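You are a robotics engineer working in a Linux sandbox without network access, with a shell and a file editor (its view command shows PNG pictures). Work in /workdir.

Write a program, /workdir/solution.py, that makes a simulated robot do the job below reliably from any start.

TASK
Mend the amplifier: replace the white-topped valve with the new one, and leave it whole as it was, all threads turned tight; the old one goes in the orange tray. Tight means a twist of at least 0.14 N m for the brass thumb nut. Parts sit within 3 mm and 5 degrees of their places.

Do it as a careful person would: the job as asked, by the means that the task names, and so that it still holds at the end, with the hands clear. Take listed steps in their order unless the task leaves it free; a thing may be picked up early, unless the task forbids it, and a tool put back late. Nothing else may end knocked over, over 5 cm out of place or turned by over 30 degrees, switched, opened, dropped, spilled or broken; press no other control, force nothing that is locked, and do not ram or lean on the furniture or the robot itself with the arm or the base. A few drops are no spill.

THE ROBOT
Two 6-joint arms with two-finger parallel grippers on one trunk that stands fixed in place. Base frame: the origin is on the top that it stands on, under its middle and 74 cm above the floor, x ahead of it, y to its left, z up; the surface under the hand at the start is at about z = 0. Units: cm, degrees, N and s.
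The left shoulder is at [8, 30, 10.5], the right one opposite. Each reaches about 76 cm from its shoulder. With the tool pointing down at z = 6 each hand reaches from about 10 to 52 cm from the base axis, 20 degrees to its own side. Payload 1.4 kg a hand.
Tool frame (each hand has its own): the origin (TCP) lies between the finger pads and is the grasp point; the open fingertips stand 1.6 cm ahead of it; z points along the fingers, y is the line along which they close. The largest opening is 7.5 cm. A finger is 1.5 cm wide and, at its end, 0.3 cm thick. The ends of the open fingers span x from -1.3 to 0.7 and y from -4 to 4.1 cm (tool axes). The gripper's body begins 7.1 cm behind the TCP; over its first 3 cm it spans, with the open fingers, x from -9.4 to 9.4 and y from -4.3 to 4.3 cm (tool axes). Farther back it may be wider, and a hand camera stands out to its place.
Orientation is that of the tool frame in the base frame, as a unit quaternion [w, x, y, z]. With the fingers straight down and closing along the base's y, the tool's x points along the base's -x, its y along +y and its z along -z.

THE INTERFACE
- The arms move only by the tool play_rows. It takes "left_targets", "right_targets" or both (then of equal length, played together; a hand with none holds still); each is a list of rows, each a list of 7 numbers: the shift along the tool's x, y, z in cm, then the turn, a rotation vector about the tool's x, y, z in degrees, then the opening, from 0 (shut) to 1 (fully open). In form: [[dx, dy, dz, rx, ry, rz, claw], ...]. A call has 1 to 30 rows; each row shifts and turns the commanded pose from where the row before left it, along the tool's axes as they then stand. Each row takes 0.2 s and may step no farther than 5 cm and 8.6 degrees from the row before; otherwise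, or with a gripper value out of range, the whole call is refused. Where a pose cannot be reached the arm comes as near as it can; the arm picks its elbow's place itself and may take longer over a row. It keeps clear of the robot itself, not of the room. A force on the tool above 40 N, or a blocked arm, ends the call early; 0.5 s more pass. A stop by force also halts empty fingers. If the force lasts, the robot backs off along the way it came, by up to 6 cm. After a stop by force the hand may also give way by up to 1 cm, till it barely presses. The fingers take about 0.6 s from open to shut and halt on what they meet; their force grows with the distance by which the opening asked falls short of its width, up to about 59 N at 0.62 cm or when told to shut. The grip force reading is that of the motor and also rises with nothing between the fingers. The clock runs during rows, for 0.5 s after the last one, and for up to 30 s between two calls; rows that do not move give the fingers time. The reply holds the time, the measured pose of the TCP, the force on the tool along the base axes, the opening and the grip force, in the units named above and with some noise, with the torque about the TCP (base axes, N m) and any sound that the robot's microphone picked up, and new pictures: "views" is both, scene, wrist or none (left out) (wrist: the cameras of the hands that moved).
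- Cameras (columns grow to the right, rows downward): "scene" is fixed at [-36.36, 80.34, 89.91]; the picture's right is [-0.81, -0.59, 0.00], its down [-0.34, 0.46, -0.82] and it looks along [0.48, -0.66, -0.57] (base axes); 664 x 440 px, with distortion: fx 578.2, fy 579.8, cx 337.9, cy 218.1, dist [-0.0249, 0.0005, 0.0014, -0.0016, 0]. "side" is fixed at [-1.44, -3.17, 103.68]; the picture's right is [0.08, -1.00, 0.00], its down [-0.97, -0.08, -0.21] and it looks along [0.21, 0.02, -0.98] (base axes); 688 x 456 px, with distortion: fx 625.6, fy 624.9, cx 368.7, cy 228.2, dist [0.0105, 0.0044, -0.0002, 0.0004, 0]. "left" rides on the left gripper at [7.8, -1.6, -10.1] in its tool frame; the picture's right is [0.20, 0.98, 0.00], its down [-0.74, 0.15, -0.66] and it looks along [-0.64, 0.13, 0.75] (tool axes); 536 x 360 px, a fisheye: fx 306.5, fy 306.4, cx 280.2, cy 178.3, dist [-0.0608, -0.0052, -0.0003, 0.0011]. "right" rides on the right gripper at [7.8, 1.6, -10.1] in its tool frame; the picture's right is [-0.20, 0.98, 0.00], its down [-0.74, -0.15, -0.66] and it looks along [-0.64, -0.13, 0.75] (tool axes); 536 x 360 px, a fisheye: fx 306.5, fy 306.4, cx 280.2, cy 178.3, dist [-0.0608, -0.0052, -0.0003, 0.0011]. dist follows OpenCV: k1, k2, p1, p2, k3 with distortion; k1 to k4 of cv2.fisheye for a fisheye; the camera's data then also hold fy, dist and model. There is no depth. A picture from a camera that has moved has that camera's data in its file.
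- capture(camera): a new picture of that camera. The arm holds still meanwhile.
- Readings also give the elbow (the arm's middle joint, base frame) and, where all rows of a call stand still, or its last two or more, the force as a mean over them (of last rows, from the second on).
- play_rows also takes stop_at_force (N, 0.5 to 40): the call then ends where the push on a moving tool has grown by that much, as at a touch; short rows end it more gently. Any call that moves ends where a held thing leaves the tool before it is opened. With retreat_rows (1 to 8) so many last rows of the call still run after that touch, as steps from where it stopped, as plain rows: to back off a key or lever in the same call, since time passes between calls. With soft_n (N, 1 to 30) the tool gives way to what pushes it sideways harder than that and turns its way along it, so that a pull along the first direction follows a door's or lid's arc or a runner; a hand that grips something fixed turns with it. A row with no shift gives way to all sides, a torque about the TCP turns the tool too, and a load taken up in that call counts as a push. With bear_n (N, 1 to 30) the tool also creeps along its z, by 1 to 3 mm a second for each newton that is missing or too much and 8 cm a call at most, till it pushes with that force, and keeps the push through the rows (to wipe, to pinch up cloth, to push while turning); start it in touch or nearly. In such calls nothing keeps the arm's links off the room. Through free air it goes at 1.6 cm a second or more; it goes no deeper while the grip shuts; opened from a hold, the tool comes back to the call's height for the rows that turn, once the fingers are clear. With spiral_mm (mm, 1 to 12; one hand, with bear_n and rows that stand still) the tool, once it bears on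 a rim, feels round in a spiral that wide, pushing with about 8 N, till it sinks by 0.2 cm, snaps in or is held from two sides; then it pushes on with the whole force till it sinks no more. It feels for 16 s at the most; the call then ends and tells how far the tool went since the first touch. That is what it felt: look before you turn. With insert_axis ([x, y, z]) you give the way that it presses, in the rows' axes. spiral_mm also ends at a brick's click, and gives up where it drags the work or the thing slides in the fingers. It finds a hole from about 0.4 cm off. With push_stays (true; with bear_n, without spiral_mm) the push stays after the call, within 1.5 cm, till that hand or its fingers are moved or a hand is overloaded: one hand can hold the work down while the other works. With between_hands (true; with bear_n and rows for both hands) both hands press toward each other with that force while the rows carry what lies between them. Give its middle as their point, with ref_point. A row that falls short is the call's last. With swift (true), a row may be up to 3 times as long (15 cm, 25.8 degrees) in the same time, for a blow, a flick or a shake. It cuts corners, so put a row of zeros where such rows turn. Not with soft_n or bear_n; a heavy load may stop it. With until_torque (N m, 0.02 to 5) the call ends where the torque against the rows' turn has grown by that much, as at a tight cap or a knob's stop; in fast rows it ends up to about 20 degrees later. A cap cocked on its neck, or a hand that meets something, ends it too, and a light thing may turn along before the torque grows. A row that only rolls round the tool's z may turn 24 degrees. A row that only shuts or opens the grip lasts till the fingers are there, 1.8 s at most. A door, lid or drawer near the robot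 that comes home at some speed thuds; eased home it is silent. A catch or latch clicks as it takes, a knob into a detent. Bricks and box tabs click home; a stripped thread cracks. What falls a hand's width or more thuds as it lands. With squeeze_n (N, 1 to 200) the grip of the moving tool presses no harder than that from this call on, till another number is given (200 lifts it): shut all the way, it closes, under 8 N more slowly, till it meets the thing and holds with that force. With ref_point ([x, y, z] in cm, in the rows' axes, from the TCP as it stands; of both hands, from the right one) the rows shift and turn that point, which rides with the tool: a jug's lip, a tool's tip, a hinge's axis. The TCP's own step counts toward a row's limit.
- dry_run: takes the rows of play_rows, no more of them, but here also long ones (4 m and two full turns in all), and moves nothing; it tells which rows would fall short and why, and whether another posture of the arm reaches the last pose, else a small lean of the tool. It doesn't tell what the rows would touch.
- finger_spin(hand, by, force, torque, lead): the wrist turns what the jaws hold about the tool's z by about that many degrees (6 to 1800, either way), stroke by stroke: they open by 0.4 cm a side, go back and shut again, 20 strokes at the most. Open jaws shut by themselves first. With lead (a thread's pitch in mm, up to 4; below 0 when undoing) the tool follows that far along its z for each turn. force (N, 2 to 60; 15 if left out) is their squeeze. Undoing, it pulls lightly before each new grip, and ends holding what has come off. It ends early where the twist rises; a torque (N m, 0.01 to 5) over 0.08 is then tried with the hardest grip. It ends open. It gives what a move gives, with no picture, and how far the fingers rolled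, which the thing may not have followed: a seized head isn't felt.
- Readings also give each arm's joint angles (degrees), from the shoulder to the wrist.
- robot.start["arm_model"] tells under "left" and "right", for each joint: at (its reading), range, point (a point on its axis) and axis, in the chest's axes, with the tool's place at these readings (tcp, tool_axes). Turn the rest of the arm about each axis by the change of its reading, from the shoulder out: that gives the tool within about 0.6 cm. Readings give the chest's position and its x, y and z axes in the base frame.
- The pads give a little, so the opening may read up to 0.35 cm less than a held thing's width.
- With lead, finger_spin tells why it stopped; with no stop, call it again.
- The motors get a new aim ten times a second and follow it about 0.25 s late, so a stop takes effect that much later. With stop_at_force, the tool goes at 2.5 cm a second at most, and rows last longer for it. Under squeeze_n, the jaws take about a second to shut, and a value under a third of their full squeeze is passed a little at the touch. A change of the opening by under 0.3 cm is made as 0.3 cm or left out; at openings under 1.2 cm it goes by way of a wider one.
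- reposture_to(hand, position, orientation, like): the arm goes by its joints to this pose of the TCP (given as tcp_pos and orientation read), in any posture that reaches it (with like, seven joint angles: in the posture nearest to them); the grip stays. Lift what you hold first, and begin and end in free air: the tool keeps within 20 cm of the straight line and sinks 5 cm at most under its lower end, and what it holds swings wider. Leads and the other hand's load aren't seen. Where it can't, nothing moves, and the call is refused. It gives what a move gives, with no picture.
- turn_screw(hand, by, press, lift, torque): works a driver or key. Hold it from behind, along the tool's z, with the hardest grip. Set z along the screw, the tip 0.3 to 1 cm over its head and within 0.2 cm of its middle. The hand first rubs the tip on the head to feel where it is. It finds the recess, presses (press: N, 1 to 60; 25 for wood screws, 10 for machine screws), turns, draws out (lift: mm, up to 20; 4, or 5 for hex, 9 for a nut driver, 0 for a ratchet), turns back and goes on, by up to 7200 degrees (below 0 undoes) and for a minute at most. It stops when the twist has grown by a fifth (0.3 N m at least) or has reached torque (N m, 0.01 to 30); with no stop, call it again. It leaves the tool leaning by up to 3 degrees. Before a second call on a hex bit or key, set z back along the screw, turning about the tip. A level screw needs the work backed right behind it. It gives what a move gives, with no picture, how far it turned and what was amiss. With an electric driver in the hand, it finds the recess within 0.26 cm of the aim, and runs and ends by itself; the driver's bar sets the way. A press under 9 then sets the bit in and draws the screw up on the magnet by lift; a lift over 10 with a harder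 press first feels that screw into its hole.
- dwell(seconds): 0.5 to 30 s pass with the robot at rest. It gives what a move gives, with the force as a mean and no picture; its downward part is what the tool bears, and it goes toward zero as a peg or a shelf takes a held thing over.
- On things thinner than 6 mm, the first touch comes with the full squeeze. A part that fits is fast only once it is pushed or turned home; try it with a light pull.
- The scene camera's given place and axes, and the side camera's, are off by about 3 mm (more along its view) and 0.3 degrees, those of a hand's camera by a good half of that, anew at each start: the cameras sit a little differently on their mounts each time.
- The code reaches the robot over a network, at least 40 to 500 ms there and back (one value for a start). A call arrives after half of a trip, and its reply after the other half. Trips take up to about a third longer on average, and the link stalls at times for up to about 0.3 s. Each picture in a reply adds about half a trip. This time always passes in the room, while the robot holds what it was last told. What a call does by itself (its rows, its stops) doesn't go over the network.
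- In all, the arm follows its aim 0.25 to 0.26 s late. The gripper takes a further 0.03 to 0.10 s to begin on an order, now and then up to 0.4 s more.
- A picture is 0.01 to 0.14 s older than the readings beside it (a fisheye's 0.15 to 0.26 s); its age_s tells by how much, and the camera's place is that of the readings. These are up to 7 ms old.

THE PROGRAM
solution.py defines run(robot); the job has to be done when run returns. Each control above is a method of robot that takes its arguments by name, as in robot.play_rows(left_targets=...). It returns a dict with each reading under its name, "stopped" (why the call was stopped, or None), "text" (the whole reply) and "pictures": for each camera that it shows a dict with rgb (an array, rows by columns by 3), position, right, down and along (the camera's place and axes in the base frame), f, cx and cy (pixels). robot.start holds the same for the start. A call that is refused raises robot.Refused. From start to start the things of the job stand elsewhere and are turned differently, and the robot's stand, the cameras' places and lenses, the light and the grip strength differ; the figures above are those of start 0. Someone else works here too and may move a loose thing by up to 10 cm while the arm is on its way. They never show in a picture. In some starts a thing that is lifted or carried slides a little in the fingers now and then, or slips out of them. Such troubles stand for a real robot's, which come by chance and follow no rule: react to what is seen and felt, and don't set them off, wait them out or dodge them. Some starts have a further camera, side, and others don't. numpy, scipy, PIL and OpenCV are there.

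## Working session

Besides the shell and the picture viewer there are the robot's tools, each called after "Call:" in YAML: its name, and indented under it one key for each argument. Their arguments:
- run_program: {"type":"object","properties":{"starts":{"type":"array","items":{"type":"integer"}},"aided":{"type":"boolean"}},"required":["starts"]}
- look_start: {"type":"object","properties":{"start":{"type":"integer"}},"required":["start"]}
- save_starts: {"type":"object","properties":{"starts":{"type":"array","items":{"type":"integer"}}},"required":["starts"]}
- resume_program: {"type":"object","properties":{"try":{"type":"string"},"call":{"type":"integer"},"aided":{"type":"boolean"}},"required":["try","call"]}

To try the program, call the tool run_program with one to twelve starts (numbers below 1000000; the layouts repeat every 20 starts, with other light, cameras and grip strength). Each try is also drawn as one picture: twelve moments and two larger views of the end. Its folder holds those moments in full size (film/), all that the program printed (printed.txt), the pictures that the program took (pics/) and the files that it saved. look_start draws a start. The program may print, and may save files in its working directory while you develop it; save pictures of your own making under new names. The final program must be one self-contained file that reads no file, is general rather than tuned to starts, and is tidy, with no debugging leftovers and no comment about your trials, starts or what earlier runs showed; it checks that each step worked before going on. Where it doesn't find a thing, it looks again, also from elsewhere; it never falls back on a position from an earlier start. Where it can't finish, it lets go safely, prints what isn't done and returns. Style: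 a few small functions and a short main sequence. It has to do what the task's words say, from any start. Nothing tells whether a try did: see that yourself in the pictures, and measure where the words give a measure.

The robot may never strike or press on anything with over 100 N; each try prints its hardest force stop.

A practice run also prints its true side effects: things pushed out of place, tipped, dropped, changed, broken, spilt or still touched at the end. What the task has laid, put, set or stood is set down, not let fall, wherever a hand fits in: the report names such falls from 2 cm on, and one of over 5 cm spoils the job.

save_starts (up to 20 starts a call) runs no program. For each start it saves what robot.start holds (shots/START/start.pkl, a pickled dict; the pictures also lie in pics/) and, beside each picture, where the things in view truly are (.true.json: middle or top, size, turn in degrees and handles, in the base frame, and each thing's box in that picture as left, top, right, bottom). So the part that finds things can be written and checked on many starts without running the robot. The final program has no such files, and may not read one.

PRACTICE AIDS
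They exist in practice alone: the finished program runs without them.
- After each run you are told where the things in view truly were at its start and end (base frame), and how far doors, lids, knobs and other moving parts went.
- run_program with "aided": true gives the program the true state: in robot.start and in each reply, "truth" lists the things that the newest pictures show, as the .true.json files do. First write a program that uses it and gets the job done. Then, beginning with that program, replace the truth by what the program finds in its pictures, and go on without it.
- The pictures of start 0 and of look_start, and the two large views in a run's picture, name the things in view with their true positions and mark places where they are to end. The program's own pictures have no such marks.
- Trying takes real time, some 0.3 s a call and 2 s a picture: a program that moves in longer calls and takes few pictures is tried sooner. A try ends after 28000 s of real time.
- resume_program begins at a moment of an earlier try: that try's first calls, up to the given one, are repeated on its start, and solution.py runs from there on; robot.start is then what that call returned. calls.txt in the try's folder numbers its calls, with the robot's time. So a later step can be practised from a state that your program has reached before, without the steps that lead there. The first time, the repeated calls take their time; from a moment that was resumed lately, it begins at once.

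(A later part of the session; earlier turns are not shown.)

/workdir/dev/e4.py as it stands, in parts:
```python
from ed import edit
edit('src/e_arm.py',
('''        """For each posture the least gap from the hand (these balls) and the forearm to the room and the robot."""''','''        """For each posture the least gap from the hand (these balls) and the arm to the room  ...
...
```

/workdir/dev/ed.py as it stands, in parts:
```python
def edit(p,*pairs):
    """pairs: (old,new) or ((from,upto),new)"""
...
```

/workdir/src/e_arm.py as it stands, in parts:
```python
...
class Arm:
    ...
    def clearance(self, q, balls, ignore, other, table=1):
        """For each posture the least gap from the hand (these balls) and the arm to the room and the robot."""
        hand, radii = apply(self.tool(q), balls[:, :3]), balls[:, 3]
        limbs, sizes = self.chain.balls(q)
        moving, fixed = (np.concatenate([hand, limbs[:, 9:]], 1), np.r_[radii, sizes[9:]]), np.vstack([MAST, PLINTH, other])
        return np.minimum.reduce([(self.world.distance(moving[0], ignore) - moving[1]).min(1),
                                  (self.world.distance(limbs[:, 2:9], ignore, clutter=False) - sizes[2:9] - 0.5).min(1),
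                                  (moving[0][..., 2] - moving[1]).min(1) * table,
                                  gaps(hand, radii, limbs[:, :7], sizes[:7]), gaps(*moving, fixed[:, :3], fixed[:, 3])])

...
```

```bash
cd /workdir; cat src/j_nuts.py src/k_job.py; cat dev/fakeall.sh; cat dev/build.py
```

```text
# ---------------------------------------------------------------- the thumb nuts

PITCH, THREAD = 0.1, 0.6
TIGHT, IDLE_TWIST = 0.17, 0.09
STROKE_STEP = 8
UPRIGHT_GRIPS = grips_at(NUT_GRIP, AROUND, (9, 13, 17, 21, 26))


def stroke_grips(arm, nut):
    """The longest reachable row of grips round a nut, counterclockwise, in the nut's frame."""
    grips = np.array([grips_at(NUT_GRIP, range(0, 360, STROKE_STEP), [tilt]) for tilt in range(0, 19, 3)])
    fine = arm.margin(nut.pose() @ grips, nut.width + GAP, [nut, arm.world.guard]) > 0.2
    runs = [(k, run) for k, row in enumerate(fine) for run, in ndimage.find_objects(ndimage.label(np.tile(row, 2))[0])]
    k, run = max(runs, key=lambda r: r[1].stop - r[1].start - r[0], default=(0, slice(0)))
    return np.vstack([grips[k], grips[k]])[run]


def come_to_nut(world, nut):
    """Put the open fingers of the arm that can turn a nut farthest round it. Returns the arm and its grip."""
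    if max(len(stroke_grips(arm, nut)) for arm in world.arms) < 12:
        size_up(world, nut.middle())
    arm = max(world.arms, key=lambda arm: len(stroke_grips(arm, nut)) - norm(arm.chain.points[0] - nut.middle()) / 3)
    apart = norm(UPRIGHT_GRIPS[:, None, :2, 1] - stroke_grips(arm, nut)[:, :2, 1]).min(1, initial=2)
    scores = rate(arm, nut, laid(nut, nut.pose(), GUARD_Z + THREAD) @ UPRIGHT_GRIPS) - 20 * apart
    if scores.max() < -20:
        raise Failed("no hand can turn the thumb nut")
    grip = UPRIGHT_GRIPS[best(scores + steep(None, UPRIGHT_GRIPS))]
    world.other(arm).travel(REST)
    reach(arm, nut, grip, UP * nut.lift)
    return arm, grip


def swing_to(arm, nut, grips, k):
    """Turn the open fingers round the nut to one of the grips, and measure how high the nut stands."""
    here = np.argmin(norm(rotvec(inv(arm.tool()) @ nut.pose() @ grips)))
    arm.jaws(nut.width + GAP)
    arm.run_rows(arm.solve(raised(nut.pose(), 0.1) @ grips[[*range(here, k, 2 if k > here else -2), k]]), swift=True)
    nut.loosen([0.01, 0.01, 0.1, 0, 0, 0])
    arm.world.confirm(arm, nut)
    arm.settle(nut.pose() @ grips[k], within=0.17)
    P("stroke", arm.side, len(grips), "h %.2f" % (nut.relative()[2, 3] - GUARD_Z), "t", arm.world.reading["time"])  # DEV
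    return nut.relative()[2, 3] - GUARD_Z


def stroke(arm, nut, grips, way, squeeze):
    """Turn the nut through the grips, following its thread up (way = 1) or down (way = -1)."""
    clamp(arm, nut, squeeze)
    rise = way * PITCH * STROKE_STEP / 360
    arm.run_rows([arm.solve(raised(nut.pose(), rise * k) @ grips[k]) for k in range(1, len(grips))])


def return_to(arm, nut, grips, grip):
    swing_to(arm, nut, grips, np.argmin(norm(rotvec(inv(grip) @ grips))))
    arm.settle(nut.pose() @ grip, within=0.13)


def comes_off(arm, nut):
    """Try to lift the nut off its stud; if it comes, the arm holds it."""
    place, start = nut.relative(), arm.tool()
    take(arm, nut)
    arm.slide(raised(start, 1.3), 0.3)
    if arm.tool()[2, 3] > start[2, 3] + 0.5:
        return True
    arm.slide(start)
    let_go(arm)
    nut.put(place, FLAT * 0.02, arm.world.amplifier)
    return False


def unscrew(world, nut):
    arm, grip = come_to_nut(world, nut)
    heights = []
    for _ in range(70):
        grips = stroke_grips(arm, nut)
        heights.append(swing_to(arm, nut, grips, 0))
        stroke(arm, nut, grips, 1, 40 if heights[-1] < 0.2 else nut.squeeze)
        if min(heights[-3:]) > THREAD - 0.13 or len(heights) % 8 == 0 and heights[-1] < heights[-6] + 0.1:
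            return_to(arm, nut, grips, grip)
            if comes_off(arm, nut):
                arm.slide(raised(arm.tool(), 0.6))
                return world.confirm(arm, nut)
    raise Failed("the thumb nut does not come off")


def twist(arm, nut):
    """The torque (N m) with which a nut resists being screwed on, beyond the friction of the wrist."""
    moment = arm.read("moment") + np.cross(arm.tool()[:3, 3] - nut.middle(), arm.read("force")) / 100
    return moment[2] - IDLE_TWIST


def is_tight(arm, nut, grip):
    """Turn the nut on in small steps with a hard grip, until it proves to be loose or tight."""
    clamp(arm, nut, 45)
    twists = []
    for angle in range(3, 43, 3):
        arm.run_rows([arm.solve(nut.pose() @ turned(-angle) @ grip)])
        twists.append(twist(arm, nut))
        if len(twists) > 3 and not TIGHT / 3 < np.mean(twists[-4:]) < TIGHT:
            break
    P("  twists", np.array(twists))  # DEV
    arm.run_rows([arm.solve(nut.pose() @ turned(-angle - 5) @ grip)])
    return np.mean(twists[-4:]) >= TIGHT


def tighten(world, nut):
    arm, grip = come_to_nut(world, nut)
    for count in range(70):
        grips = stroke_grips(arm, nut)[::-1]
        if swing_to(arm, nut, grips, 0) < 0.17 + count / 400 and is_tight(arm, nut, grips[0]):
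            return_to(arm, nut, grips, grip)
            arm.slide(raised(arm.tool(), nut.lift + THREAD))
            return
        stroke(arm, nut, grips, -1, 16)
    raise Failed("the thumb nut does not get tight")


# ---------------------------------------------------------------- the job

def take_off(world, thing):
    if thing in world.nuts and thing.parent is world.amplifier:
        unscrew(world, thing)
    park(world, thing, thing.middle())


def pick_out_old_valve(world):
    view = look_at(world, world.valves[1].middle(), 26, world.amplifier.pose()[:3, 1] * 0.5 - UP)
    if world.amplifier not in world.match(view, world.assembly()):
        raise Failed("the amplifier is not where it was")
    brightness = [np.median(view.probe(view.tones, apply(valve.pose(), rod(0.8, 7.6, 8.8)))[0][:, 0]) for valve in world.valves]
    P("tops", brightness)  # DEV
    if max(brightness) < np.median(brightness) + 0.1:
        raise Failed("no valve has a white top")
    world.old = world.valves[np.argmax(brightness)]
    for valve in world.valves:
        valve.solids = valve_solids("white" if valve is world.old else "getter")


def put_in_tray(world, valve):
    def places():
        return world.tray.pose() @ [laid(valve, turned(yaw) @ pose(r=(0, -slope, 0)) @ valve.rests[0] @ turned(roll), TRAY_FLOOR)
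                                    for yaw in (-110, -90, -70, 70, 90, 110) for slope in SLOPES for roll in AROUND]

    def liking(goals, grips):
        return -3 * goals[..., 2, 2]

    if valve.parent is not world.tray:
        arm, place = bring(world, valve, places(), valve.grips, liking)
        place = inv(world.tray.pose()) @ place
        carry(arm, world.tray.pose() @ place)
        world.confirm(arm, world.tray)
        set_down(arm, world.tray.pose() @ place)
        find_again(world, valve)
        if valve.parent is not world.tray:
            raise Failed("the old valve did not stay in the tray")


def plug_in(world, valve):
    def liking(goals, grips):
        return steep(goals, grips) - abs(grips[:, 1, 0])

    seat = valve.seat = world.old.seat
    grips = grips_at(UP * 7.3, range(-45, 46, 15), (10, 16, 22, 28))
    arm, _ = bring(world, valve, world.amplifier.pose() @ [seat], grips, liking)
    lower_onto(arm, seat, PIN_LENGTH, PIN_LENGTH - 0.17)
    for force in range(4, 34, 4):
        arm.press(holding(arm, world.amplifier.pose() @ seat), valve.relative()[:3, 3], -force)
        if misfit(arm, valve, seat)[2, 3] < 0.2:
            break
    arm.press(holding(arm, world.amplifier.pose() @ seat), valve.relative()[:3, 3], -force - 3)
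    arm.press(arm.tool(), PAD, 0)
    leave_seated(arm, seat)


def put_guard_on(world, guard):
    seat = guard.seat
    arm, _ = bring(world, guard, world.amplifier.pose() @ [seat], guard.grips, steep)
    lower_onto(arm, seat, STUD_Z - GUARD_Z + 0.2, 1.1)
    arm.slide(holding(arm, world.amplifier.pose() @ raised(seat, -0.1)), 0.2)
    leave_seated(arm, seat)


def put_nut_on(world, nut):
    seat = raised(nut.seat, THREAD)
    if nut.parent is not world.amplifier:
        arm, goal = bring(world, nut, world.amplifier.pose() @ seat @ [turned(yaw) for yaw in AROUND], UPRIGHT_GRIPS, steep)
        seat = inv(world.amplifier.pose()) @ goal
        lower_onto(arm, seat, STUD_Z - GUARD_Z - THREAD, 0.25)
        leave_seated(arm, seat)
    tighten(world, nut)


def withdraw(world):
    """Get the hands clear after a mishap. A thing that is still between the fingers stays there."""
    for arm in sorted(world.arms, key=lambda arm: bool(arm.held)):
        if not arm.held and not arm.opening:
            arm.jaws(min(OPEN, arm.read("gripper_width") + GAP))
        arm.retreat()


def find_again(world, thing):
    if thing is world.amplifier:
        find_amplifier(world)
    elif thing.parent in world.arms or thing.parent is world.amplifier and still_seated(world, thing):
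        return
    elif thing is world.old and white_in_tray(world):
        thing.put(raised(turned(90), TRAY_FLOOR) @ thing.rests[0], parent=world.tray)
    else:
        locate(world, thing)


def check_places(world, suspects):
    """Look again for the suspects and for each thing through which the fixed cameras now see the table."""
    views = [world.view(camera) for camera in world.cameras]
    for thing in (thing for thing in world.placed() if not thing.parent):
        inner = apply(thing.pose(), [solid.centre for solid in thing.solids if solid.hard and solid.seen])
        if any(np.mean(np.prod(view.probe(bare_table(view), inner), 0)) > 0.3 for view in views):
            suspects = [thing, *suspects]
    for thing in world.things:
        if thing in suspects:
            find_again(world, thing)


def persist(world, step, *things):
    """Do a step, and after a mishap do it again from where the things then are."""
    for attempt in range(6):
        P("=====", step.__name__, attempt, "t", world.reading["time"], "call", NCALL[0])  # DEV
        try:
            if attempt:
                withdraw(world)
            check_places(world, [world.amplifier, *things] + [world.tray] * (step is put_in_tray) if attempt else [])
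            return step(world, *things)
        except (Failed, world.robot.Refused) as error:
            P("MISHAP", error, [(f.name, f.lineno) for f in traceback.extract_tb(error.__traceback__)][1:])  # DEV
            trouble = str(error)
    raise Failed(f"{step.__name__.replace('_', ' ')}: {trouble}")


def mend(world):
    wake(world)
    persist(world, look_round)
    for thing in (*world.nuts, world.guard):
        persist(world, take_off, thing)
    persist(world, pick_out_old_valve)
    persist(world, put_in_tray, world.old)
    persist(world, plug_in, world.new)
    persist(world, put_guard_on, world.guard)
    for nut in world.nuts:
        persist(world, put_nut_on, nut)


def stand_back(world):
    """Lay down whatever is still in a hand and draw both hands back."""
    for arm in world.arms:
        if arm.held:
            park(world, arm.held, arm.held.middle())
    withdraw(world)


def run(robot):
    world = World(robot)
    try:
        mend(world)
        print("The new valve is in, the guard is on, both nuts are tight and the old valve lies in the tray.")
    except (Failed, robot.Refused) as error:
        print(f"The amplifier is not mended; stopped at {error}.")
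    with contextlib.suppress(Failed):
        persist(world, stand_back)
cd /workdir/dev; export OMP_NUM_THREADS=1 OPENBLAS_NUM_THREADS=1
echo ${@:-$(seq 0 19)} | tr ' ' '\n' | xargs -P2 -I{} sh -c 'echo "{}: $(timeout 280 python3 fake.py {} 1 2>&1 | grep -v withdraw | cut -c1-90 | tail -3 | sed "s/The new valve is in.*/OK/" | tr "\n" " ")"'
"""build.py [experiment.py] [checkpoint.pkl] | build.py final"""
import sys,glob,base64,zlib,pickle
a=sys.argv[1:]
src=''.join(open(f).read() for f in sorted(glob.glob('/workdir/src/[a-z]_*.py')))
if a==['final']:
    src=''.join(l for l in src.splitlines(True) if '# DEV' not in l).rstrip()+'\n'
else:
    for x in a:
        if x.endswith('.py'): src+=open(x).read()+'\n'
        else: src+='CKPT=%r\n'%base64.b64encode(zlib.compress(open(x,'rb').read())); print('resume at call',pickle.load(open(x,'rb'))['n'])
    src+=open('/workdir/dev/hooks.py').read()
compile(src,'s','exec'); open('/workdir/solution.py','w').write(src)
```

```bash
cd /workdir/dev; cat > e5.py <<'E'
from ed import edit
edit('src/e_arm.py',("limbs[:, 2:9], ignore, clutter=False) - sizes[2:9] - 0.5)","limbs[:, 2:13], ignore, clutter=False) - sizes[2:13] - 1)"))
E
cat ed.py; python3 e5.py; grep -n "2:13" ../src/e_arm.py; python3 build.py; time bash fakeall.sh
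```

```text
def edit(p,*pairs):
    """pairs: (old,new) or ((from,upto),new)"""
    p='/workdir/'+p; s=open(p).read()
    for a,b in pairs:
        if isinstance(a,tuple):
            i=s.index(a[0]); j=s.index(a[1],i) if a[1] else len(s); s=s[:i]+b+s[j:]
        else:
            assert s.count(a)==1,(p,a,s.count(a)); s=s.replace(a,b)
    open(p,'w').write(s)
88:                                  (self.world.distance(limbs[:, 2:13], ignore, clutter=False) - sizes[2:13] - 1).min(1),
0: OK cpu 17 s, memory 272 MB  sim 566 cpu 17 calls 362 
1: OK cpu 17 s, memory 281 MB  sim 541 cpu 17 calls 362 
3: OK cpu 16 s, memory 248 MB  sim 547 cpu 16 calls 362 
2: OK cpu 25 s, memory 283 MB  sim 549 cpu 25 calls 362 
4: OK cpu 15 s, memory 269 MB  sim 561 cpu 15 calls 366 
5: OK cpu 15 s, memory 275 MB  sim 555 cpu 15 calls 364 
6: OK cpu 14 s, memory 266 MB  sim 564 cpu 14 calls 363 
7: OK cpu 14 s, memory 266 MB  sim 545 cpu 14 calls 361 
8: OK cpu 27 s, memory 243 MB  sim 547 cpu 28 calls 363 
9: OK cpu 19 s, memory 303 MB  sim 558 cpu 19 calls 362 
11: OK cpu 14 s, memory 251 MB  sim 562 cpu 14 calls 362 
10: OK cpu 16 s, memory 269 MB  sim 569 cpu 16 calls 366 
13: OK cpu 16 s, memory 264 MB  sim 530 cpu 16 calls 360 
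12: OK cpu 17 s, memory 264 MB  sim 594 cpu 17 calls 384 
14: OK cpu 16 s, memory 266 MB  sim 545 cpu 16 calls 361 
15: OK cpu 18 s, memory 300 MB  sim 556 cpu 18 calls 361 
16: OK cpu 16 s, memory 250 MB  sim 548 cpu 16 calls 362 
17: OK cpu 18 s, memory 273 MB  sim 568 cpu 18 calls 365 
19: OK cpu 16 s, memory 269 MB  sim 517 cpu 16 calls 360 
18: OK cpu 37 s, memory 272 MB  sim 572 cpu 37 calls 387 
real	3m13.228s
user	5m55.474s
sys	0m10.414s
```

Call:
run_program:
  starts: [100,101,102,103,104,105,106,107,108,109,110,111]

```text
start 100: the program ran to its end; ended at 1396 s after 806 calls; force stops 0; side effects: none; picture: runs/026_start100/film.png
truly, at the start (base frame, cm): valve amplifier middle [23.2, -0.9, 8.0], turned -94.0 degrees; valve guard middle [20.0, -0.7, 14.1], turned -94.0 degrees; valve middle [20.4, 4.3, 8.8], turned -94.0 degrees; valve middle [19.4, -23.1, 1.5], turned -98.0 degrees; valve middle [19.6, -5.7, 8.8], turned -94.0 degrees; brass thumb nut middle [20.7, 9.0, 15.5], turned -94.0 degrees; brass thumb nut middle [19.2, -10.3, 15.5], turned -94.0 degrees; white-topped valve middle [20.0, -0.7, 8.8], turned -94.0 degrees; orange tray top [32.7, 20.0, 0.4], turned -90.0 degrees; microphone grille middle [32.7, 37.0, 2.4], turned -90.0 degrees; valve holder middle [31.7, -22.0, 1.7], turned 90.0 degrees; orange tray middle [32.7, 20.0, 1.4], turned -90.0 degrees; blue microphone sleeve middle [32.7, 45.0, 3.3], turned -90.0 degrees; orange rubber damper middle [24.7, 38.0, 0.4], turned -90.0 degrees; yellow foam liner middle [24.7, 45.0, 1.5], turned -90.0 degrees; microphone capsule middle [17.7, 38.0, 1.1], turned -90.0 degrees
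truly, at the end (base frame, cm): valve amplifier middle [23.2, -0.9, 8.0], turned -94.0 degrees; valve guard middle [19.9, -0.7, 14.1], turned -95.0 degrees; valve middle [20.4, 4.3, 8.8], turned -94.0 degrees; valve middle [20.0, -0.7, 8.8], turned -95.0 degrees; valve middle [19.6, -5.7, 8.8], turned -94.0 degrees; brass thumb nut middle [20.7, 9.0, 15.5], turned 71.0 degrees; brass thumb nut middle [19.2, -10.3, 15.5], turned -109.0 degrees; white-topped valve middle [33.3, 19.9, 1.9], turned -112.0 degrees; orange tray top [32.8, 20.0, 0.4], turned -90.0 degrees; orange tray middle [32.8, 20.0, 1.4], turned -90.0 degrees; microphone grille middle [32.7, 37.0, 2.4], turned -90.0 degrees; valve holder middle [31.7, -22.0, 1.7], turned 90.0 degrees; orange rubber damper middle [24.7, 38.0, 0.4], turned -90.0 degrees; blue microphone sleeve middle [32.7, 45.0, 3.3], turned -90.0 degrees; microphone capsule middle [17.7, 38.0, 1.1], turned -90.0 degrees; valve amplifier volume knob middle [14.8, -9.1, 2.7], turned to 0.0 degrees (shut -135.0, open 135.0)
truly, parts that move: valve amplifier volume knob turns from -135 (shut) to 135 (open) degrees: 0 at the start, 0 to 0 on the way, 0 at the end
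#416 the guard is not where it was
The new valve is in, the guard is on, both nuts are tight and the old valve lies in the tray.

start 101: the program ran to its end; ended at 1783 s after 920 calls; force stops 0; side effects: none; picture: runs/026_start101/film.png
truly, at the start (base frame, cm): valve amplifier middle [22.0, 4.4, 8.0], turned -64.0 degrees; valve guard middle [19.1, 3.0, 14.1], turned -64.0 degrees; valve middle [16.9, 7.4, 8.8], turned -64.0 degrees; valve middle [19.9, -16.8, 1.5], turned -17.0 degrees; valve middle [21.3, -1.5, 8.8], turned -64.0 degrees; brass thumb nut middle [14.8, 11.6, 15.5], turned -64.0 degrees; brass thumb nut middle [23.4, -5.7, 15.5], turned -64.0 degrees; white-topped valve middle [19.1, 3.0, 8.8], turned -64.0 degrees; orange tray top [37.7, 25.0, 0.4], turned -90.0 degrees; orange tray middle [37.7, 25.0, 1.4], turned -90.0 degrees; microphone grille middle [37.7, 42.0, 2.4], turned -90.0 degrees; valve holder middle [36.7, -17.0, 1.7], turned 90.0 degrees; orange rubber damper middle [29.7, 43.0, 0.4], turned -90.0 degrees; blue microphone sleeve middle [37.7, 50.0, 3.3], turned -90.0 degrees; amplifier leaflet middle [56.7, 12.5, 13.3], turned -93.0 degrees; microphone capsule middle [22.7, 43.0, 1.1], turned -90.0 degrees
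truly, at the end (base frame, cm): valve amplifier middle [22.0, 4.4, 8.0], turned -64.0 degrees; valve guard middle [19.0, 3.0, 14.1], turned -64.0 degrees; valve middle [16.9, 7.4, 8.8], turned -64.0 degrees; valve middle [19.1, 3.0, 8.8], turned -63.0 degrees; valve middle [21.3, -1.5, 8.8], turned -64.0 degrees; brass thumb nut middle [14.8, 11.7, 15.5], turned 6.0 degrees; brass thumb nut middle [23.4, -5.7, 15.5], turned 151.0 degrees; white-topped valve middle [38.8, 23.9, 1.9], turned -115.0 degrees; orange tray top [37.7, 25.0, 0.4], turned -90.0 degrees; valve holder middle [36.7, -17.0, 1.7], turned 90.0 degrees; orange tray middle [37.7, 25.0, 1.4], turned -90.0 degrees; valve amplifier volume knob middle [18.9, -6.9, 2.7], turned to -0.0 degrees (shut -135.0, open 135.0); microphone grille middle [37.7, 42.0, 2.4], turned -90.0 degrees; amplifier leaflet middle [56.7, 12.5, 13.3], turned -93.0 degrees; orange rubber damper middle [29.7, 43.0, 0.4], turned -90.0 degrees; microphone capsule middle [22.7, 43.0, 1.1], turned -90.0 degrees
truly, parts that move: valve amplifier volume knob turns from -135 (shut) to 135 (open) degrees: 0 at the start, 0 to 0 on the way, -0 at the end
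The new valve is in, the guard is on, both nuts are tight and the old valve lies in the tray.

start 102: the program ran to its end; ended at 1881 s after 1375 calls; force stops 0; side effects: none; picture: runs/026_start102/film.png
truly, at the start (base frame, cm): valve amplifier middle [17.2, -5.6, 8.0], turned -83.0 degrees; valve guard middle [14.1, -6.0, 14.1], turned -83.0 degrees; valve middle [13.4, -1.1, 8.8], turned -83.0 degrees; valve middle [36.3, -20.0, 1.5], turned -23.0 degrees; valve middle [14.7, -11.0, 8.8], turned -83.0 degrees; brass thumb nut middle [12.9, 3.6, 15.5], turned -83.0 degrees; brass thumb nut middle [15.2, -15.7, 15.5], turned -83.0 degrees; white-topped valve middle [14.1, -6.0, 8.8], turned -83.0 degrees; orange tray top [30.6, 15.8, 0.4], turned -148.0 degrees; microphone grille middle [32.7, 42.0, 2.4], turned -90.0 degrees; valve holder middle [31.7, -17.0, 1.7], turned 90.0 degrees; orange tray middle [30.6, 15.8, 1.4], turned -148.0 degrees; orange rubber damper middle [24.7, 43.0, 0.4], turned -90.0 degrees; blue microphone sleeve middle [32.7, 50.0, 3.3], turned -90.0 degrees; yellow foam liner middle [24.7, 50.0, 1.5], turned -90.0 degrees; microphone capsule middle [17.7, 43.0, 1.1], turned -90.0 degrees
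truly, at the end (base frame, cm): valve amplifier middle [17.2, -5.7, 8.0], turned -83.0 degrees; valve guard middle [13.9, -6.1, 14.1], turned -83.0 degrees; valve middle [13.4, -1.1, 8.8], turned -83.0 degrees; valve middle [14.0, -6.0, 8.8], turned -83.0 degrees; valve middle [14.6, -11.0, 8.8], turned -83.0 degrees; brass thumb nut middle [12.9, 3.6, 15.5], turned -5.0 degrees; brass thumb nut middle [15.2, -15.7, 15.5], turned -22.0 degrees; white-topped valve middle [30.6, 17.2, 1.9], turned -170.0 degrees; valve holder middle [31.7, -17.0, 1.7], turned 90.0 degrees; orange tray middle [30.6, 15.8, 1.4], turned -148.0 degrees; microphone grille middle [32.7, 42.0, 2.4], turned -90.0 degrees; valve amplifier volume knob middle [10.6, -15.3, 2.7], turned to 0.0 degrees (shut -135.0, open 135.0); amplifier leaflet middle [53.0, -3.8, 13.3], turned -90.0 degrees; orange rubber damper middle [24.7, 43.0, 0.4], turned -90.0 degrees; microphone capsule middle [17.7, 43.0, 1.1], turned -90.0 degrees; blue microphone sleeve middle [32.7, 50.0, 3.3], turned -90.0 degrees
truly, parts that move: valve amplifier volume knob turns from -135 (shut) to 135 (open) degrees: 0 at the start, 0 to 0 on the way, 0 at the end
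The new valve is in, the guard is on, both nuts are tight and the old valve lies in the tray.

start 103: the program ran to its end; ended at 1627 s after 995 calls; force stops 0; side effects: none; picture: runs/026_start103/film.png
truly, at the start (base frame, cm): valve amplifier middle [16.2, 5.1, 8.0], turned -80.0 degrees; valve guard middle [13.1, 4.5, 14.1], turned -80.0 degrees; valve middle [12.2, 9.4, 8.8], turned -80.0 degrees; valve middle [23.8, -12.4, 1.5], turned -99.0 degrees; valve middle [14.0, -0.4, 8.8], turned -80.0 degrees; brass thumb nut middle [11.3, 14.0, 15.5], turned -80.0 degrees; brass thumb nut middle [14.8, -5.1, 15.5], turned -80.0 degrees; white-topped valve middle [13.1, 4.5, 8.8], turned -80.0 degrees; orange tray top [32.7, 20.0, 0.4], turned -90.0 degrees; microphone grille middle [32.7, 37.0, 2.4], turned -90.0 degrees; valve holder middle [31.7, -22.0, 1.7], turned 90.0 degrees; orange tray middle [32.7, 20.0, 1.4], turned -90.0 degrees; blue microphone sleeve middle [32.7, 45.0, 3.3], turned -90.0 degrees; orange rubber damper middle [24.7, 38.0, 0.4], turned -90.0 degrees; yellow foam liner middle [24.7, 45.0, 1.5], turned -90.0 degrees; microphone capsule middle [17.7, 38.0, 1.1], turned -90.0 degrees
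truly, at the end (base frame, cm): valve amplifier middle [16.2, 5.1, 8.0], turned -80.0 degrees; valve guard middle [13.1, 4.6, 14.1], turned -80.0 degrees; valve middle [12.2, 9.4, 8.8], turned -80.0 degrees; valve middle [13.1, 4.5, 8.8], turned -80.0 degrees; valve middle [14.0, -0.4, 8.8], turned -80.0 degrees; brass thumb nut middle [11.3, 14.0, 15.5], turned -108.0 degrees; brass thumb nut middle [14.8, -5.1, 15.5], turned -90.0 degrees; white-topped valve middle [32.4, 21.3, 1.9], turned 123.0 degrees; orange tray top [32.7, 20.0, 0.4], turned -90.0 degrees; valve holder middle [31.7, -22.0, 1.7], turned 90.0 degrees; orange tray middle [32.7, 20.0, 1.4], turned -90.0 degrees; microphone grille middle [32.7, 37.0, 2.4], turned -90.0 degrees; orange rubber damper middle [24.7, 38.0, 0.4], turned -90.0 degrees; blue microphone sleeve middle [32.7, 45.0, 3.3], turned -90.0 degrees; microphone capsule middle [17.7, 38.0, 1.1], turned -90.0 degrees; amplifier leaflet middle [51.5, -2.0, 13.3], turned -90.0 degrees
truly, parts that move: valve amplifier volume knob turns from -135 (shut) to 135 (open) degrees: 0 at the start, 0 to 0 on the way, -0 at the end
#19 the left camera does not see the amplifier
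#562 the thumb nut is not where it was
The new valve is in, the guard is on, both nuts are tight and the old valve lies in the tray.

start 104: the program ran to its end; ended at 1609 s after 917 calls; force stops 0; side effects: none; picture: runs/026_start104/film.png
truly, at the start (base frame, cm): valve amplifier middle [17.7, -6.2, 8.0], turned -83.0 degrees; valve guard middle [14.6, -6.6, 14.1], turned -83.0 degrees; valve middle [14.0, -1.6, 8.8], turned -83.0 degrees; valve middle [17.7, 20.8, 1.5], turned 31.0 degrees; valve middle [15.1, -11.6, 8.8], turned -83.0 degrees; brass thumb nut middle [13.5, 3.0, 15.5], turned -83.0 degrees; brass thumb nut middle [15.7, -16.2, 15.5], turned -83.0 degrees; white-topped valve middle [14.6, -6.6, 8.8], turned -83.0 degrees; orange tray top [30.8, 24.1, 0.4], turned -84.0 degrees; orange tray middle [30.8, 24.1, 1.4], turned -84.0 degrees; microphone grille middle [32.7, 47.0, 2.4], turned -90.0 degrees; valve holder middle [31.7, -12.0, 1.7], turned 90.0 degrees; amplifier leaflet middle [51.5, 10.8, 13.3], turned -94.0 degrees; orange rubber damper middle [24.7, 48.0, 0.4], turned -90.0 degrees; blue microphone sleeve middle [32.7, 55.0, 3.3], turned -90.0 degrees; microphone capsule middle [17.7, 48.0, 1.1], turned -90.0 degrees
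truly, at the end (base frame, cm): valve amplifier middle [17.7, -6.2, 8.0], turned -83.0 degrees; valve guard middle [14.5, -6.5, 14.1], turned -84.0 degrees; valve middle [14.0, -1.6, 8.8], turned -83.0 degrees; valve middle [14.6, -6.6, 8.8], turned -83.0 degrees; valve middle [15.1, -11.6, 8.8], turned -83.0 degrees; brass thumb nut middle [13.4, 3.0, 15.5], turned -33.0 degrees; brass thumb nut middle [15.7, -16.2, 15.5], turned -26.0 degrees; white-topped valve middle [31.9, 22.5, 1.9], turned 100.0 degrees; orange tray top [30.8, 24.1, 0.4], turned -84.0 degrees; valve holder middle [31.7, -12.0, 1.7], turned 90.0 degrees; orange tray middle [30.8, 24.1, 1.4], turned -84.0 degrees; amplifier leaflet middle [51.5, 10.8, 13.3], turned -94.0 degrees; valve amplifier volume knob middle [11.1, -15.9, 2.7], turned to -0.0 degrees (shut -135.0, open 135.0); microphone grille middle [32.7, 47.0, 2.4], turned -90.0 degrees; orange rubber damper middle [24.7, 48.0, 0.4], turned -90.0 degrees; green circuit board middle [19.0, -52.0, 2.9], turned -90.0 degrees
truly, parts that move: valve amplifier volume knob turns from -135 (shut) to 135 (open) degrees: 0 at the start, 0 to 0 on the way, -0 at the end
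#463 the guard is not where it was
The new valve is in, the guard is on, both nuts are tight and the old valve lies in the tray.

start 105: the program ran to its end; ended at 1413 s after 844 calls; force stops 0; side effects: none; picture: runs/026_start105/film.png
truly, at the start (base frame, cm): valve amplifier middle [26.0, -6.0, 8.0], turned -84.0 degrees; valve guard middle [22.8, -6.3, 14.1], turned -84.0 degrees; valve middle [22.3, -1.3, 8.8], turned -84.0 degrees; valve middle [41.1, -15.7, 1.5], turned -179.0 degrees; valve middle [23.3, -11.3, 8.8], turned -84.0 degrees; brass thumb nut middle [21.9, 3.4, 15.5], turned -84.0 degrees; brass thumb nut middle [23.8, -15.9, 15.5], turned -84.0 degrees; white-topped valve middle [22.8, -6.3, 8.8], turned -84.0 degrees; orange tray top [42.7, 10.0, 0.4], turned -90.0 degrees; microphone grille middle [42.7, 27.0, 2.4], turned -90.0 degrees; blue microphone sleeve middle [42.7, 35.0, 3.3], turned -90.0 degrees; valve holder middle [41.7, -32.0, 1.7], turned 90.0 degrees; yellow foam liner middle [34.7, 35.0, 1.5], turned -90.0 degrees; orange rubber damper middle [34.7, 28.0, 0.4], turned -90.0 degrees; microphone capsule middle [27.7, 28.0, 1.1], turned -90.0 degrees; stand stem middle [27.7, 35.0, 2.4], turned -90.0 degrees
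truly, at the end (base frame, cm): valve amplifier middle [26.0, -6.0, 8.0], turned -84.0 degrees; valve guard middle [22.8, -6.3, 14.1], turned -84.0 degrees; valve middle [22.3, -1.3, 8.8], turned -84.0 degrees; valve middle [22.8, -6.3, 8.8], turned -84.0 degrees; valve middle [23.3, -11.2, 8.8], turned -84.0 degrees; brass thumb nut middle [21.9, 3.4, 15.5], turned -160.0 degrees; brass thumb nut middle [23.8, -15.9, 15.5], turned -28.0 degrees; white-topped valve middle [43.5, 12.1, 1.9], turned -98.0 degrees; orange tray top [42.7, 10.0, 0.4], turned -90.0 degrees; microphone capsule middle [27.7, 28.0, 1.1], turned -90.0 degrees; valve amplifier volume knob middle [19.2, -15.5, 2.7], turned to 0.0 degrees (shut -135.0, open 135.0); microphone grille middle [42.7, 27.0, 2.4], turned -90.0 degrees; orange rubber damper middle [34.7, 28.0, 0.4], turned -90.0 degrees; yellow foam liner middle [34.7, 35.0, 1.5], turned -90.0 degrees; stand stem middle [27.7, 35.0, 2.4], turned -90.0 degrees; blue microphone sleeve middle [42.7, 35.0, 3.3], turned -90.0 degrees
truly, parts that move: valve amplifier volume knob turns from -135 (shut) to 135 (open) degrees: 0 at the start, 0 to 0 on the way, 0 at the end
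#311 the tray is not where it was
#681 the thumb nut slipped out of the fingers
The new valve is in, the guard is on, both nuts are tight and the old valve lies in the tray.

start 106: the program ran to its end; ended at 1624 s after 805 calls; force stops 0; side effects: none; picture: runs/026_start106/film.png
truly, at the start (base frame, cm): valve amplifier middle [17.9, 3.6, 8.0], turned -85.0 degrees; valve guard middle [14.8, 3.4, 14.1], turned -85.0 degrees; valve middle [14.4, 8.4, 8.8], turned -85.0 degrees; valve middle [31.2, 3.3, 1.5], turned 176.0 degrees; valve middle [15.2, -1.6, 8.8], turned -85.0 degrees; brass thumb nut middle [14.0, 13.1, 15.5], turned -85.0 degrees; brass thumb nut middle [15.5, -6.3, 15.5], turned -85.0 degrees; white-topped valve middle [14.8, 3.4, 8.8], turned -85.0 degrees; orange tray top [27.7, 25.0, 0.4], turned -90.0 degrees; orange tray middle [27.7, 25.0, 1.4], turned -90.0 degrees; microphone grille middle [27.7, 42.0, 2.4], turned -90.0 degrees; valve holder middle [26.7, -17.0, 1.7], turned 90.0 degrees; blue microphone sleeve middle [27.7, 50.0, 3.3], turned -90.0 degrees; orange rubber damper middle [19.7, 43.0, 0.4], turned -90.0 degrees; amplifier leaflet middle [47.8, -0.9, 13.3], turned -88.0 degrees; yellow foam liner middle [19.7, 50.0, 1.5], turned -90.0 degrees
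truly, at the end (base frame, cm): valve amplifier middle [17.9, 3.6, 8.0], turned -85.0 degrees; valve guard middle [14.7, 3.3, 14.1], turned -86.0 degrees; valve middle [14.4, 8.4, 8.8], turned -85.0 degrees; valve middle [14.8, 3.4, 8.8], turned -86.0 degrees; valve middle [15.1, -1.6, 8.8], turned -85.0 degrees; brass thumb nut middle [14.0, 13.1, 15.5], turned -34.0 degrees; brass thumb nut middle [15.5, -6.3, 15.5], turned -40.0 degrees; white-topped valve middle [27.5, 25.2, 1.9], turned -67.0 degrees; orange tray top [27.7, 25.0, 0.4], turned -90.0 degrees; orange tray middle [27.7, 25.0, 1.4], turned -90.0 degrees; valve holder middle [26.7, -17.0, 1.7], turned 90.0 degrees; microphone grille middle [27.7, 42.0, 2.4], turned -90.0 degrees; amplifier leaflet middle [47.8, -0.9, 13.3], turned -88.0 degrees; orange rubber damper middle [19.7, 43.0, 0.4], turned -90.0 degrees; blue microphone sleeve middle [27.7, 50.0, 3.3], turned -90.0 degrees; valve amplifier volume knob middle [10.9, -5.7, 2.7], turned to 0.0 degrees (shut -135.0, open 135.0)
truly, parts that move: valve amplifier volume knob turns from -135 (shut) to 135 (open) degrees: 0 at the start, 0 to 0 on the way, 0 at the end
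#417 the guard is not where it was
#455 the right arm is held up
The new valve is in, the guard is on, both nuts are tight and the old valve lies in the tray.

start 107: the program ran to its end; ended at 1509 s after 782 calls; force stops 0; side effects: none; picture: runs/026_start107/film.png
truly, at the start (base frame, cm): valve amplifier middle [26.0, -4.0, 8.0], turned -102.0 degrees; valve guard middle [22.9, -3.4, 14.1], turned -102.0 degrees; valve middle [23.9, 1.5, 8.8], turned -102.0 degrees; valve middle [41.7, -9.7, 1.5], turned -157.0 degrees; valve middle [21.9, -8.3, 8.8], turned -102.0 degrees; brass thumb nut middle [24.8, 6.1, 15.5], turned -102.0 degrees; brass thumb nut middle [20.9, -12.9, 15.5], turned -102.0 degrees; white-topped valve middle [22.9, -3.4, 8.8], turned -102.0 degrees; orange tray top [42.7, 10.0, 0.4], turned -90.0 degrees; microphone grille middle [42.7, 27.0, 2.4], turned -90.0 degrees; blue microphone sleeve middle [42.7, 35.0, 3.3], turned -90.0 degrees; valve holder middle [41.7, -32.0, 1.7], turned 90.0 degrees; orange rubber damper middle [34.7, 28.0, 0.4], turned -90.0 degrees; yellow foam liner middle [34.7, 35.0, 1.5], turned -90.0 degrees; microphone capsule middle [27.7, 28.0, 1.1], turned -90.0 degrees; stand stem middle [27.7, 35.0, 2.4], turned -90.0 degrees
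truly, at the end (base frame, cm): valve amplifier middle [26.1, -4.0, 8.0], turned -102.0 degrees; valve guard middle [22.9, -3.4, 14.1], turned -102.0 degrees; valve middle [24.0, 1.5, 8.8], turned -102.0 degrees; valve middle [22.9, -3.4, 8.8], turned -102.0 degrees; valve middle [21.9, -8.3, 8.8], turned -102.0 degrees; brass thumb nut middle [24.9, 6.1, 15.5], turned 0.0 degrees; brass thumb nut middle [20.9, -12.9, 15.5], turned -73.0 degrees; white-topped valve middle [43.6, 8.9, 1.9], turned -111.0 degrees; orange tray top [42.7, 10.0, 0.4], turned -90.0 degrees; microphone capsule middle [27.7, 28.0, 1.1], turned -90.0 degrees; microphone grille middle [42.7, 27.0, 2.4], turned -90.0 degrees; orange rubber damper middle [34.7, 28.0, 0.4], turned -90.0 degrees; yellow foam liner middle [34.7, 35.0, 1.5], turned -90.0 degrees; stand stem middle [27.7, 35.0, 2.4], turned -90.0 degrees; blue microphone sleeve middle [42.7, 35.0, 3.3], turned -90.0 degrees; valve holder middle [41.7, -32.0, 1.7], turned 90.0 degrees
truly, parts that move: valve amplifier volume knob turns from -135 (shut) to 135 (open) degrees: 0 at the start, 0 to 0 on the way, -0 at the end
The new valve is in, the guard is on, both nuts are tight and the old valve lies in the tray.

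start 108: the program ran to its end; ended at 1606 s after 854 calls; force stops 0; side effects: none; picture: runs/026_start108/film.png
truly, at the start (base frame, cm): valve amplifier middle [15.3, -2.4, 8.0], turned -85.0 degrees; valve guard middle [12.2, -2.7, 14.1], turned -85.0 degrees; valve middle [11.7, 2.3, 8.8], turned -85.0 degrees; valve middle [24.1, -28.4, 1.5], turned 39.0 degrees; valve middle [12.6, -7.6, 8.8], turned -85.0 degrees; brass thumb nut middle [11.3, 7.0, 15.5], turned -85.0 degrees; brass thumb nut middle [13.0, -12.3, 15.5], turned -85.0 degrees; white-topped valve middle [12.2, -2.7, 8.8], turned -85.0 degrees; orange tray top [32.3, -0.2, 0.4], turned 23.0 degrees; microphone grille middle [32.7, 37.0, 2.4], turned -90.0 degrees; valve holder middle [31.7, -22.0, 1.7], turned 90.0 degrees; blue microphone sleeve middle [32.7, 45.0, 3.3], turned -90.0 degrees; orange rubber damper middle [24.7, 38.0, 0.4], turned -90.0 degrees; yellow foam liner middle [24.7, 45.0, 1.5], turned -90.0 degrees; amplifier leaflet middle [51.8, -8.2, 13.3], turned -89.0 degrees; stand stem middle [17.7, 45.0, 2.4], turned -90.0 degrees
truly, at the end (base frame, cm): valve amplifier middle [15.3, -2.4, 8.0], turned -85.0 degrees; valve guard middle [12.1, -2.6, 14.1], turned -85.0 degrees; valve middle [11.7, 2.3, 8.8], turned -85.0 degrees; valve middle [12.1, -2.7, 8.8], turned -84.0 degrees; valve middle [12.6, -7.6, 8.8], turned -85.0 degrees; brass thumb nut middle [11.3, 7.0, 15.5], turned 141.0 degrees; brass thumb nut middle [13.0, -12.3, 15.5], turned 65.0 degrees; white-topped valve middle [34.4, 0.1, 1.9], turned -151.0 degrees; orange tray top [32.5, -0.1, 0.4], turned 24.0 degrees; valve holder middle [31.7, -22.0, 1.7], turned 90.0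 degrees; microphone grille middle [32.7, 37.0, 2.4], turned -90.0 degrees; amplifier leaflet middle [51.8, -8.2, 13.3], turned -89.0 degrees; orange rubber damper middle [24.7, 38.0, 0.4], turned -90.0 degrees; blue microphone sleeve middle [32.7, 45.0, 3.3], turned -90.0 degrees; yellow foam liner middle [24.7, 45.0, 1.5], turned -90.0 degrees; valve amplifier volume knob middle [8.4, -11.8, 2.7], turned to -0.0 degrees (shut -135.0, open 135.0)
truly, parts that move: valve amplifier volume knob turns from -135 (shut) to 135 (open) degrees: 0 at the start, 0 to 0 on the way, -0 at the end
#605 the thumb nut is not where it was
#644 the right arm was stopped on its way
The new valve is in, the guard is on, both nuts are tight and the old valve lies in the tray.

start 109: the program ran to its end; ended at 1720 s after 1007 calls; force stops 1, the hardest at 40 N; side effects: none; picture: runs/026_start109/film.png
truly, at the start (base frame, cm): valve amplifier middle [17.6, 6.2, 8.0], turned -76.0 degrees; valve guard middle [14.5, 5.5, 14.1], turned -76.0 degrees; valve middle [13.2, 10.3, 8.8], turned -76.0 degrees; valve middle [27.0, -11.9, 1.5], turned -112.0 degrees; valve middle [15.7, 0.6, 8.8], turned -76.0 degrees; brass thumb nut middle [12.0, 14.8, 15.5], turned -76.0 degrees; brass thumb nut middle [16.9, -3.9, 15.5], turned -76.0 degrees; white-topped valve middle [14.5, 5.4, 8.8], turned -76.0 degrees; orange tray top [27.7, 25.0, 0.4], turned -90.0 degrees; valve holder middle [26.7, -17.0, 1.7], turned 90.0 degrees; orange tray middle [27.7, 25.0, 1.4], turned -90.0 degrees; microphone grille middle [27.7, 42.0, 2.4], turned -90.0 degrees; blue microphone sleeve middle [27.7, 50.0, 3.3], turned -90.0 degrees; orange rubber damper middle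 [19.7, 43.0, 0.4], turned -90.0 degrees; amplifier leaflet middle [44.6, -4.3, 13.3], turned -90.0 degrees; yellow foam liner middle [19.7, 50.0, 1.5], turned -90.0 degrees
truly, at the end (base frame, cm): valve amplifier middle [17.5, 6.2, 8.0], turned -76.0 degrees; valve guard middle [14.4, 5.5, 14.1], turned -76.0 degrees; valve middle [13.2, 10.3, 8.8], turned -76.0 degrees; valve middle [14.4, 5.4, 8.8], turned -75.0 degrees; valve middle [15.7, 0.6, 8.8], turned -76.0 degrees; brass thumb nut middle [12.0, 14.8, 15.5], turned -64.0 degrees; brass thumb nut middle [16.9, -3.9, 15.5], turned 163.0 degrees; white-topped valve middle [27.2, 26.3, 1.9], turned 113.0 degrees; orange tray top [27.7, 25.0, 0.4], turned -90.0 degrees; orange tray middle [27.7, 25.0, 1.4], turned -90.0 degrees; valve holder middle [26.7, -17.0, 1.7], turned 90.0 degrees; amplifier leaflet middle [44.6, -4.3, 13.3], turned -90.0 degrees; microphone grille middle [27.7, 42.0, 2.4], turned -90.0 degrees; orange rubber damper middle [19.7, 43.0, 0.4], turned -90.0 degrees; blue microphone sleeve middle [27.7, 50.0, 3.3], turned -90.0 degrees; valve amplifier volume knob middle [12.2, -4.2, 2.7], turned to 0.0 degrees (shut -135.0, open 135.0)
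truly, parts that move: valve amplifier volume knob turns from -135 (shut) to 135 (open) degrees: 0 at the start, 0 to 0 on the way, 0 at the end
#443 the new valve slipped out of the fingers
The new valve is in, the guard is on, both nuts are tight and the old valve lies in the tray.

start 110: the program ran to its end; ended at 1349 s after 704 calls; force stops 0; side effects: none; picture: runs/026_start110/film.png
truly, at the start (base frame, cm): valve amplifier middle [16.5, 2.9, 8.0], turned -95.0 degrees; valve guard middle [13.3, 3.2, 14.1], turned -95.0 degrees; valve middle [13.7, 8.2, 8.8], turned -95.0 degrees; valve middle [31.4, -2.6, 1.5], turned -69.0 degrees; valve middle [12.8, -1.8, 8.8], turned -95.0 degrees; brass thumb nut middle [14.1, 12.9, 15.5], turned -95.0 degrees; brass thumb nut middle [12.4, -6.4, 15.5], turned -95.0 degrees; white-topped valve middle [13.3, 3.2, 8.8], turned -95.0 degrees; orange tray top [27.7, 25.0, 0.4], turned -90.0 degrees; orange tray middle [27.7, 25.0, 1.4], turned -90.0 degrees; microphone grille middle [27.7, 42.0, 2.4], turned -90.0 degrees; valve holder middle [26.7, -17.0, 1.7], turned 90.0 degrees; orange rubber damper middle [19.7, 43.0, 0.4], turned -90.0 degrees; blue microphone sleeve middle [27.7, 50.0, 3.3], turned -90.0 degrees; microphone capsule middle [12.7, 43.0, 1.1], turned -90.0 degrees; yellow foam liner middle [19.7, 50.0, 1.5], turned -90.0 degrees
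truly, at the end (base frame, cm): valve amplifier middle [16.5, 2.9, 8.0], turned -95.0 degrees; valve guard middle [13.3, 3.3, 14.1], turned -95.0 degrees; valve middle [13.7, 8.2, 8.8], turned -95.0 degrees; valve middle [13.3, 3.2, 8.8], turned -95.0 degrees; valve middle [12.8, -1.8, 8.8], turned -95.0 degrees; brass thumb nut middle [14.1, 12.9, 15.5], turned 70.0 degrees; brass thumb nut middle [12.4, -6.4, 15.5], turned -19.0 degrees; white-topped valve middle [28.7, 26.0, 1.9], turned -69.0 degrees; orange tray top [27.7, 25.0, 0.4], turned -90.0 degrees; orange tray middle [27.7, 25.0, 1.4], turned -90.0 degrees; valve holder middle [26.7, -17.0, 1.7], turned 90.0 degrees; amplifier leaflet middle [47.6, 4.0, 13.3], turned -90.0 degrees; microphone grille middle [27.7, 42.0, 2.4], turned -90.0 degrees; orange rubber damper middle [19.7, 43.0, 0.4], turned -90.0 degrees; blue microphone sleeve middle [27.7, 50.0, 3.3], turned -90.0 degrees; microphone capsule middle [12.7, 43.0, 1.1], turned -90.0 degrees
truly, parts that move: valve amplifier volume knob turns from -135 (shut) to 135 (open) degrees: 0 at the start, 0 to 0 on the way, 0 at the end
The new valve is in, the guard is on, both nuts are tight and the old valve lies in the tray.

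start 111: the program ran to its end; ended at 2145 s after 1016 calls; force stops 0; side effects: none; picture: runs/026_start111/film.png
truly, at the start (base frame, cm): valve amplifier middle [26.6, 5.9, 8.0], turned -142.0 degrees; valve guard middle [24.6, 8.4, 14.1], turned -142.0 degrees; valve middle [28.5, 11.5, 8.8], turned -142.0 degrees; valve middle [27.5, -16.4, 1.5], turned -156.0 degrees; valve middle [20.6, 5.3, 8.8], turned -142.0 degrees; brass thumb nut middle [32.2, 14.4, 15.5], turned -142.0 degrees; brass thumb nut middle [16.9, 2.4, 15.5], turned -142.0 degrees; white-topped valve middle [24.6, 8.4, 8.8], turned -142.0 degrees; orange tray top [37.7, 30.0, 0.4], turned -90.0 degrees; orange tray middle [37.7, 30.0, 1.4], turned -90.0 degrees; microphone grille middle [37.7, 47.0, 2.4], turned -90.0 degrees; valve holder middle [36.7, -12.0, 1.7], turned 90.0 degrees; orange rubber damper middle [29.7, 48.0, 0.4], turned -90.0 degrees; blue microphone sleeve middle [37.7, 55.0, 3.3], turned -90.0 degrees; microphone capsule middle [22.7, 48.0, 1.1], turned -90.0 degrees; yellow foam liner middle [29.7, 55.0, 1.5], turned -90.0 degrees
truly, at the end (base frame, cm): valve amplifier middle [26.5, 5.9, 8.0], turned -142.0 degrees; valve guard middle [24.5, 8.5, 14.1], turned -142.0 degrees; valve middle [28.5, 11.5, 8.8], turned -142.0 degrees; valve middle [24.6, 8.4, 8.8], turned -142.0 degrees; valve middle [20.6, 5.3, 8.8], turned -142.0 degrees; brass thumb nut middle [32.2, 14.4, 15.5], turned 65.0 degrees; brass thumb nut middle [16.9, 2.4, 15.5], turned -20.0 degrees; white-topped valve middle [38.8, 30.8, 1.9], turned -69.0 degrees; orange tray top [37.7, 30.0, 0.4], turned -90.0 degrees; orange tray middle [37.7, 30.0, 1.4], turned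 -90.0 degrees; valve holder middle [36.7, -12.0, 1.7], turned 90.0 degrees; valve amplifier volume knob middle [14.8, 6.5, 2.7], turned to -0.0 degrees (shut -135.0, open 135.0); microphone grille middle [37.7, 47.0, 2.4], turned -90.0 degrees; orange rubber damper middle [29.7, 48.0, 0.4], turned -90.0 degrees; microphone capsule middle [22.7, 48.0, 1.1], turned -90.0 degrees; amplifier leaflet middle [56.0, -0.1, 13.3], turned -87.0 degrees
truly, parts that move: valve amplifier volume knob turns from -135 (shut) to 135 (open) degrees: 0 at the start, 0 to 0 on the way, -0 at the end
The new valve is in, the guard is on, both nuts are tight and the old valve lies in the tray.
```

```bash
cd /workdir; cp -r src src_026; for s in 100 101 102 103 104 105 106 107 108 109 110 111; do echo "== $s"; grep -E "MISHAP|leant" runs/026_start$s/log.txt | cut -c1-330 | head -8; done
```

```text
== 100
MISHAP the guard is not where it was [('put_guard_on', 1785), ('bring', 1484), ('pick', 1429), ('reach', 1392), ('confirm', 1049)]
== 101
== 102
== 103
MISHAP the left camera does not see the amplifier [('look_round', 1279), ('calibrate', 1271)]
MISHAP the thumb nut is not where it was [('put_nut_on', 1794), ('bring', 1484), ('pick', 1429), ('reach', 1392), ('confirm', 1049)]
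== 104
MISHAP the guard is not where it was [('put_guard_on', 1785), ('bring', 1484), ('pick', 1429), ('reach', 1392), ('confirm', 1049)]
== 105
MISHAP the tray is not where it was [('put_in_tray', 1759), ('confirm', 1049)]
MISHAP the thumb nut slipped out of the fingers [('put_nut_on', 1796), ('lower_onto', 1574), ('carry', 1518), ('travel', 745), ('run_rows', 716), ('call', 985), ('check_hold', 614)]
== 106
MISHAP the guard is not where it was [('put_guard_on', 1785), ('bring', 1484), ('pick', 1429), ('reach', 1392), ('confirm', 1049)]
MISHAP the right arm is held up [('put_guard_on', 1785), ('bring', 1494), ('park', 1542), ('bring', 1499), ('nudge', 1471), ('settle', 776)]
== 107
== 108
MISHAP the thumb nut is not where it was [('put_nut_on', 1794), ('bring', 1484), ('pick', 1429), ('reach', 1392), ('confirm', 1049)]
MISHAP the right arm was stopped on its way [('put_nut_on', 1794), ('bring', 1494), ('park', 1543), ('carry', 1518), ('travel', 746)]
== 109
MISHAP the new valve slipped out of the fingers [('plug_in', 1772), ('bring', 1492), ('pick', 1434), ('slide', 763), ('run_rows', 716), ('call', 985), ('check_hold', 614)]
== 110
== 111
```

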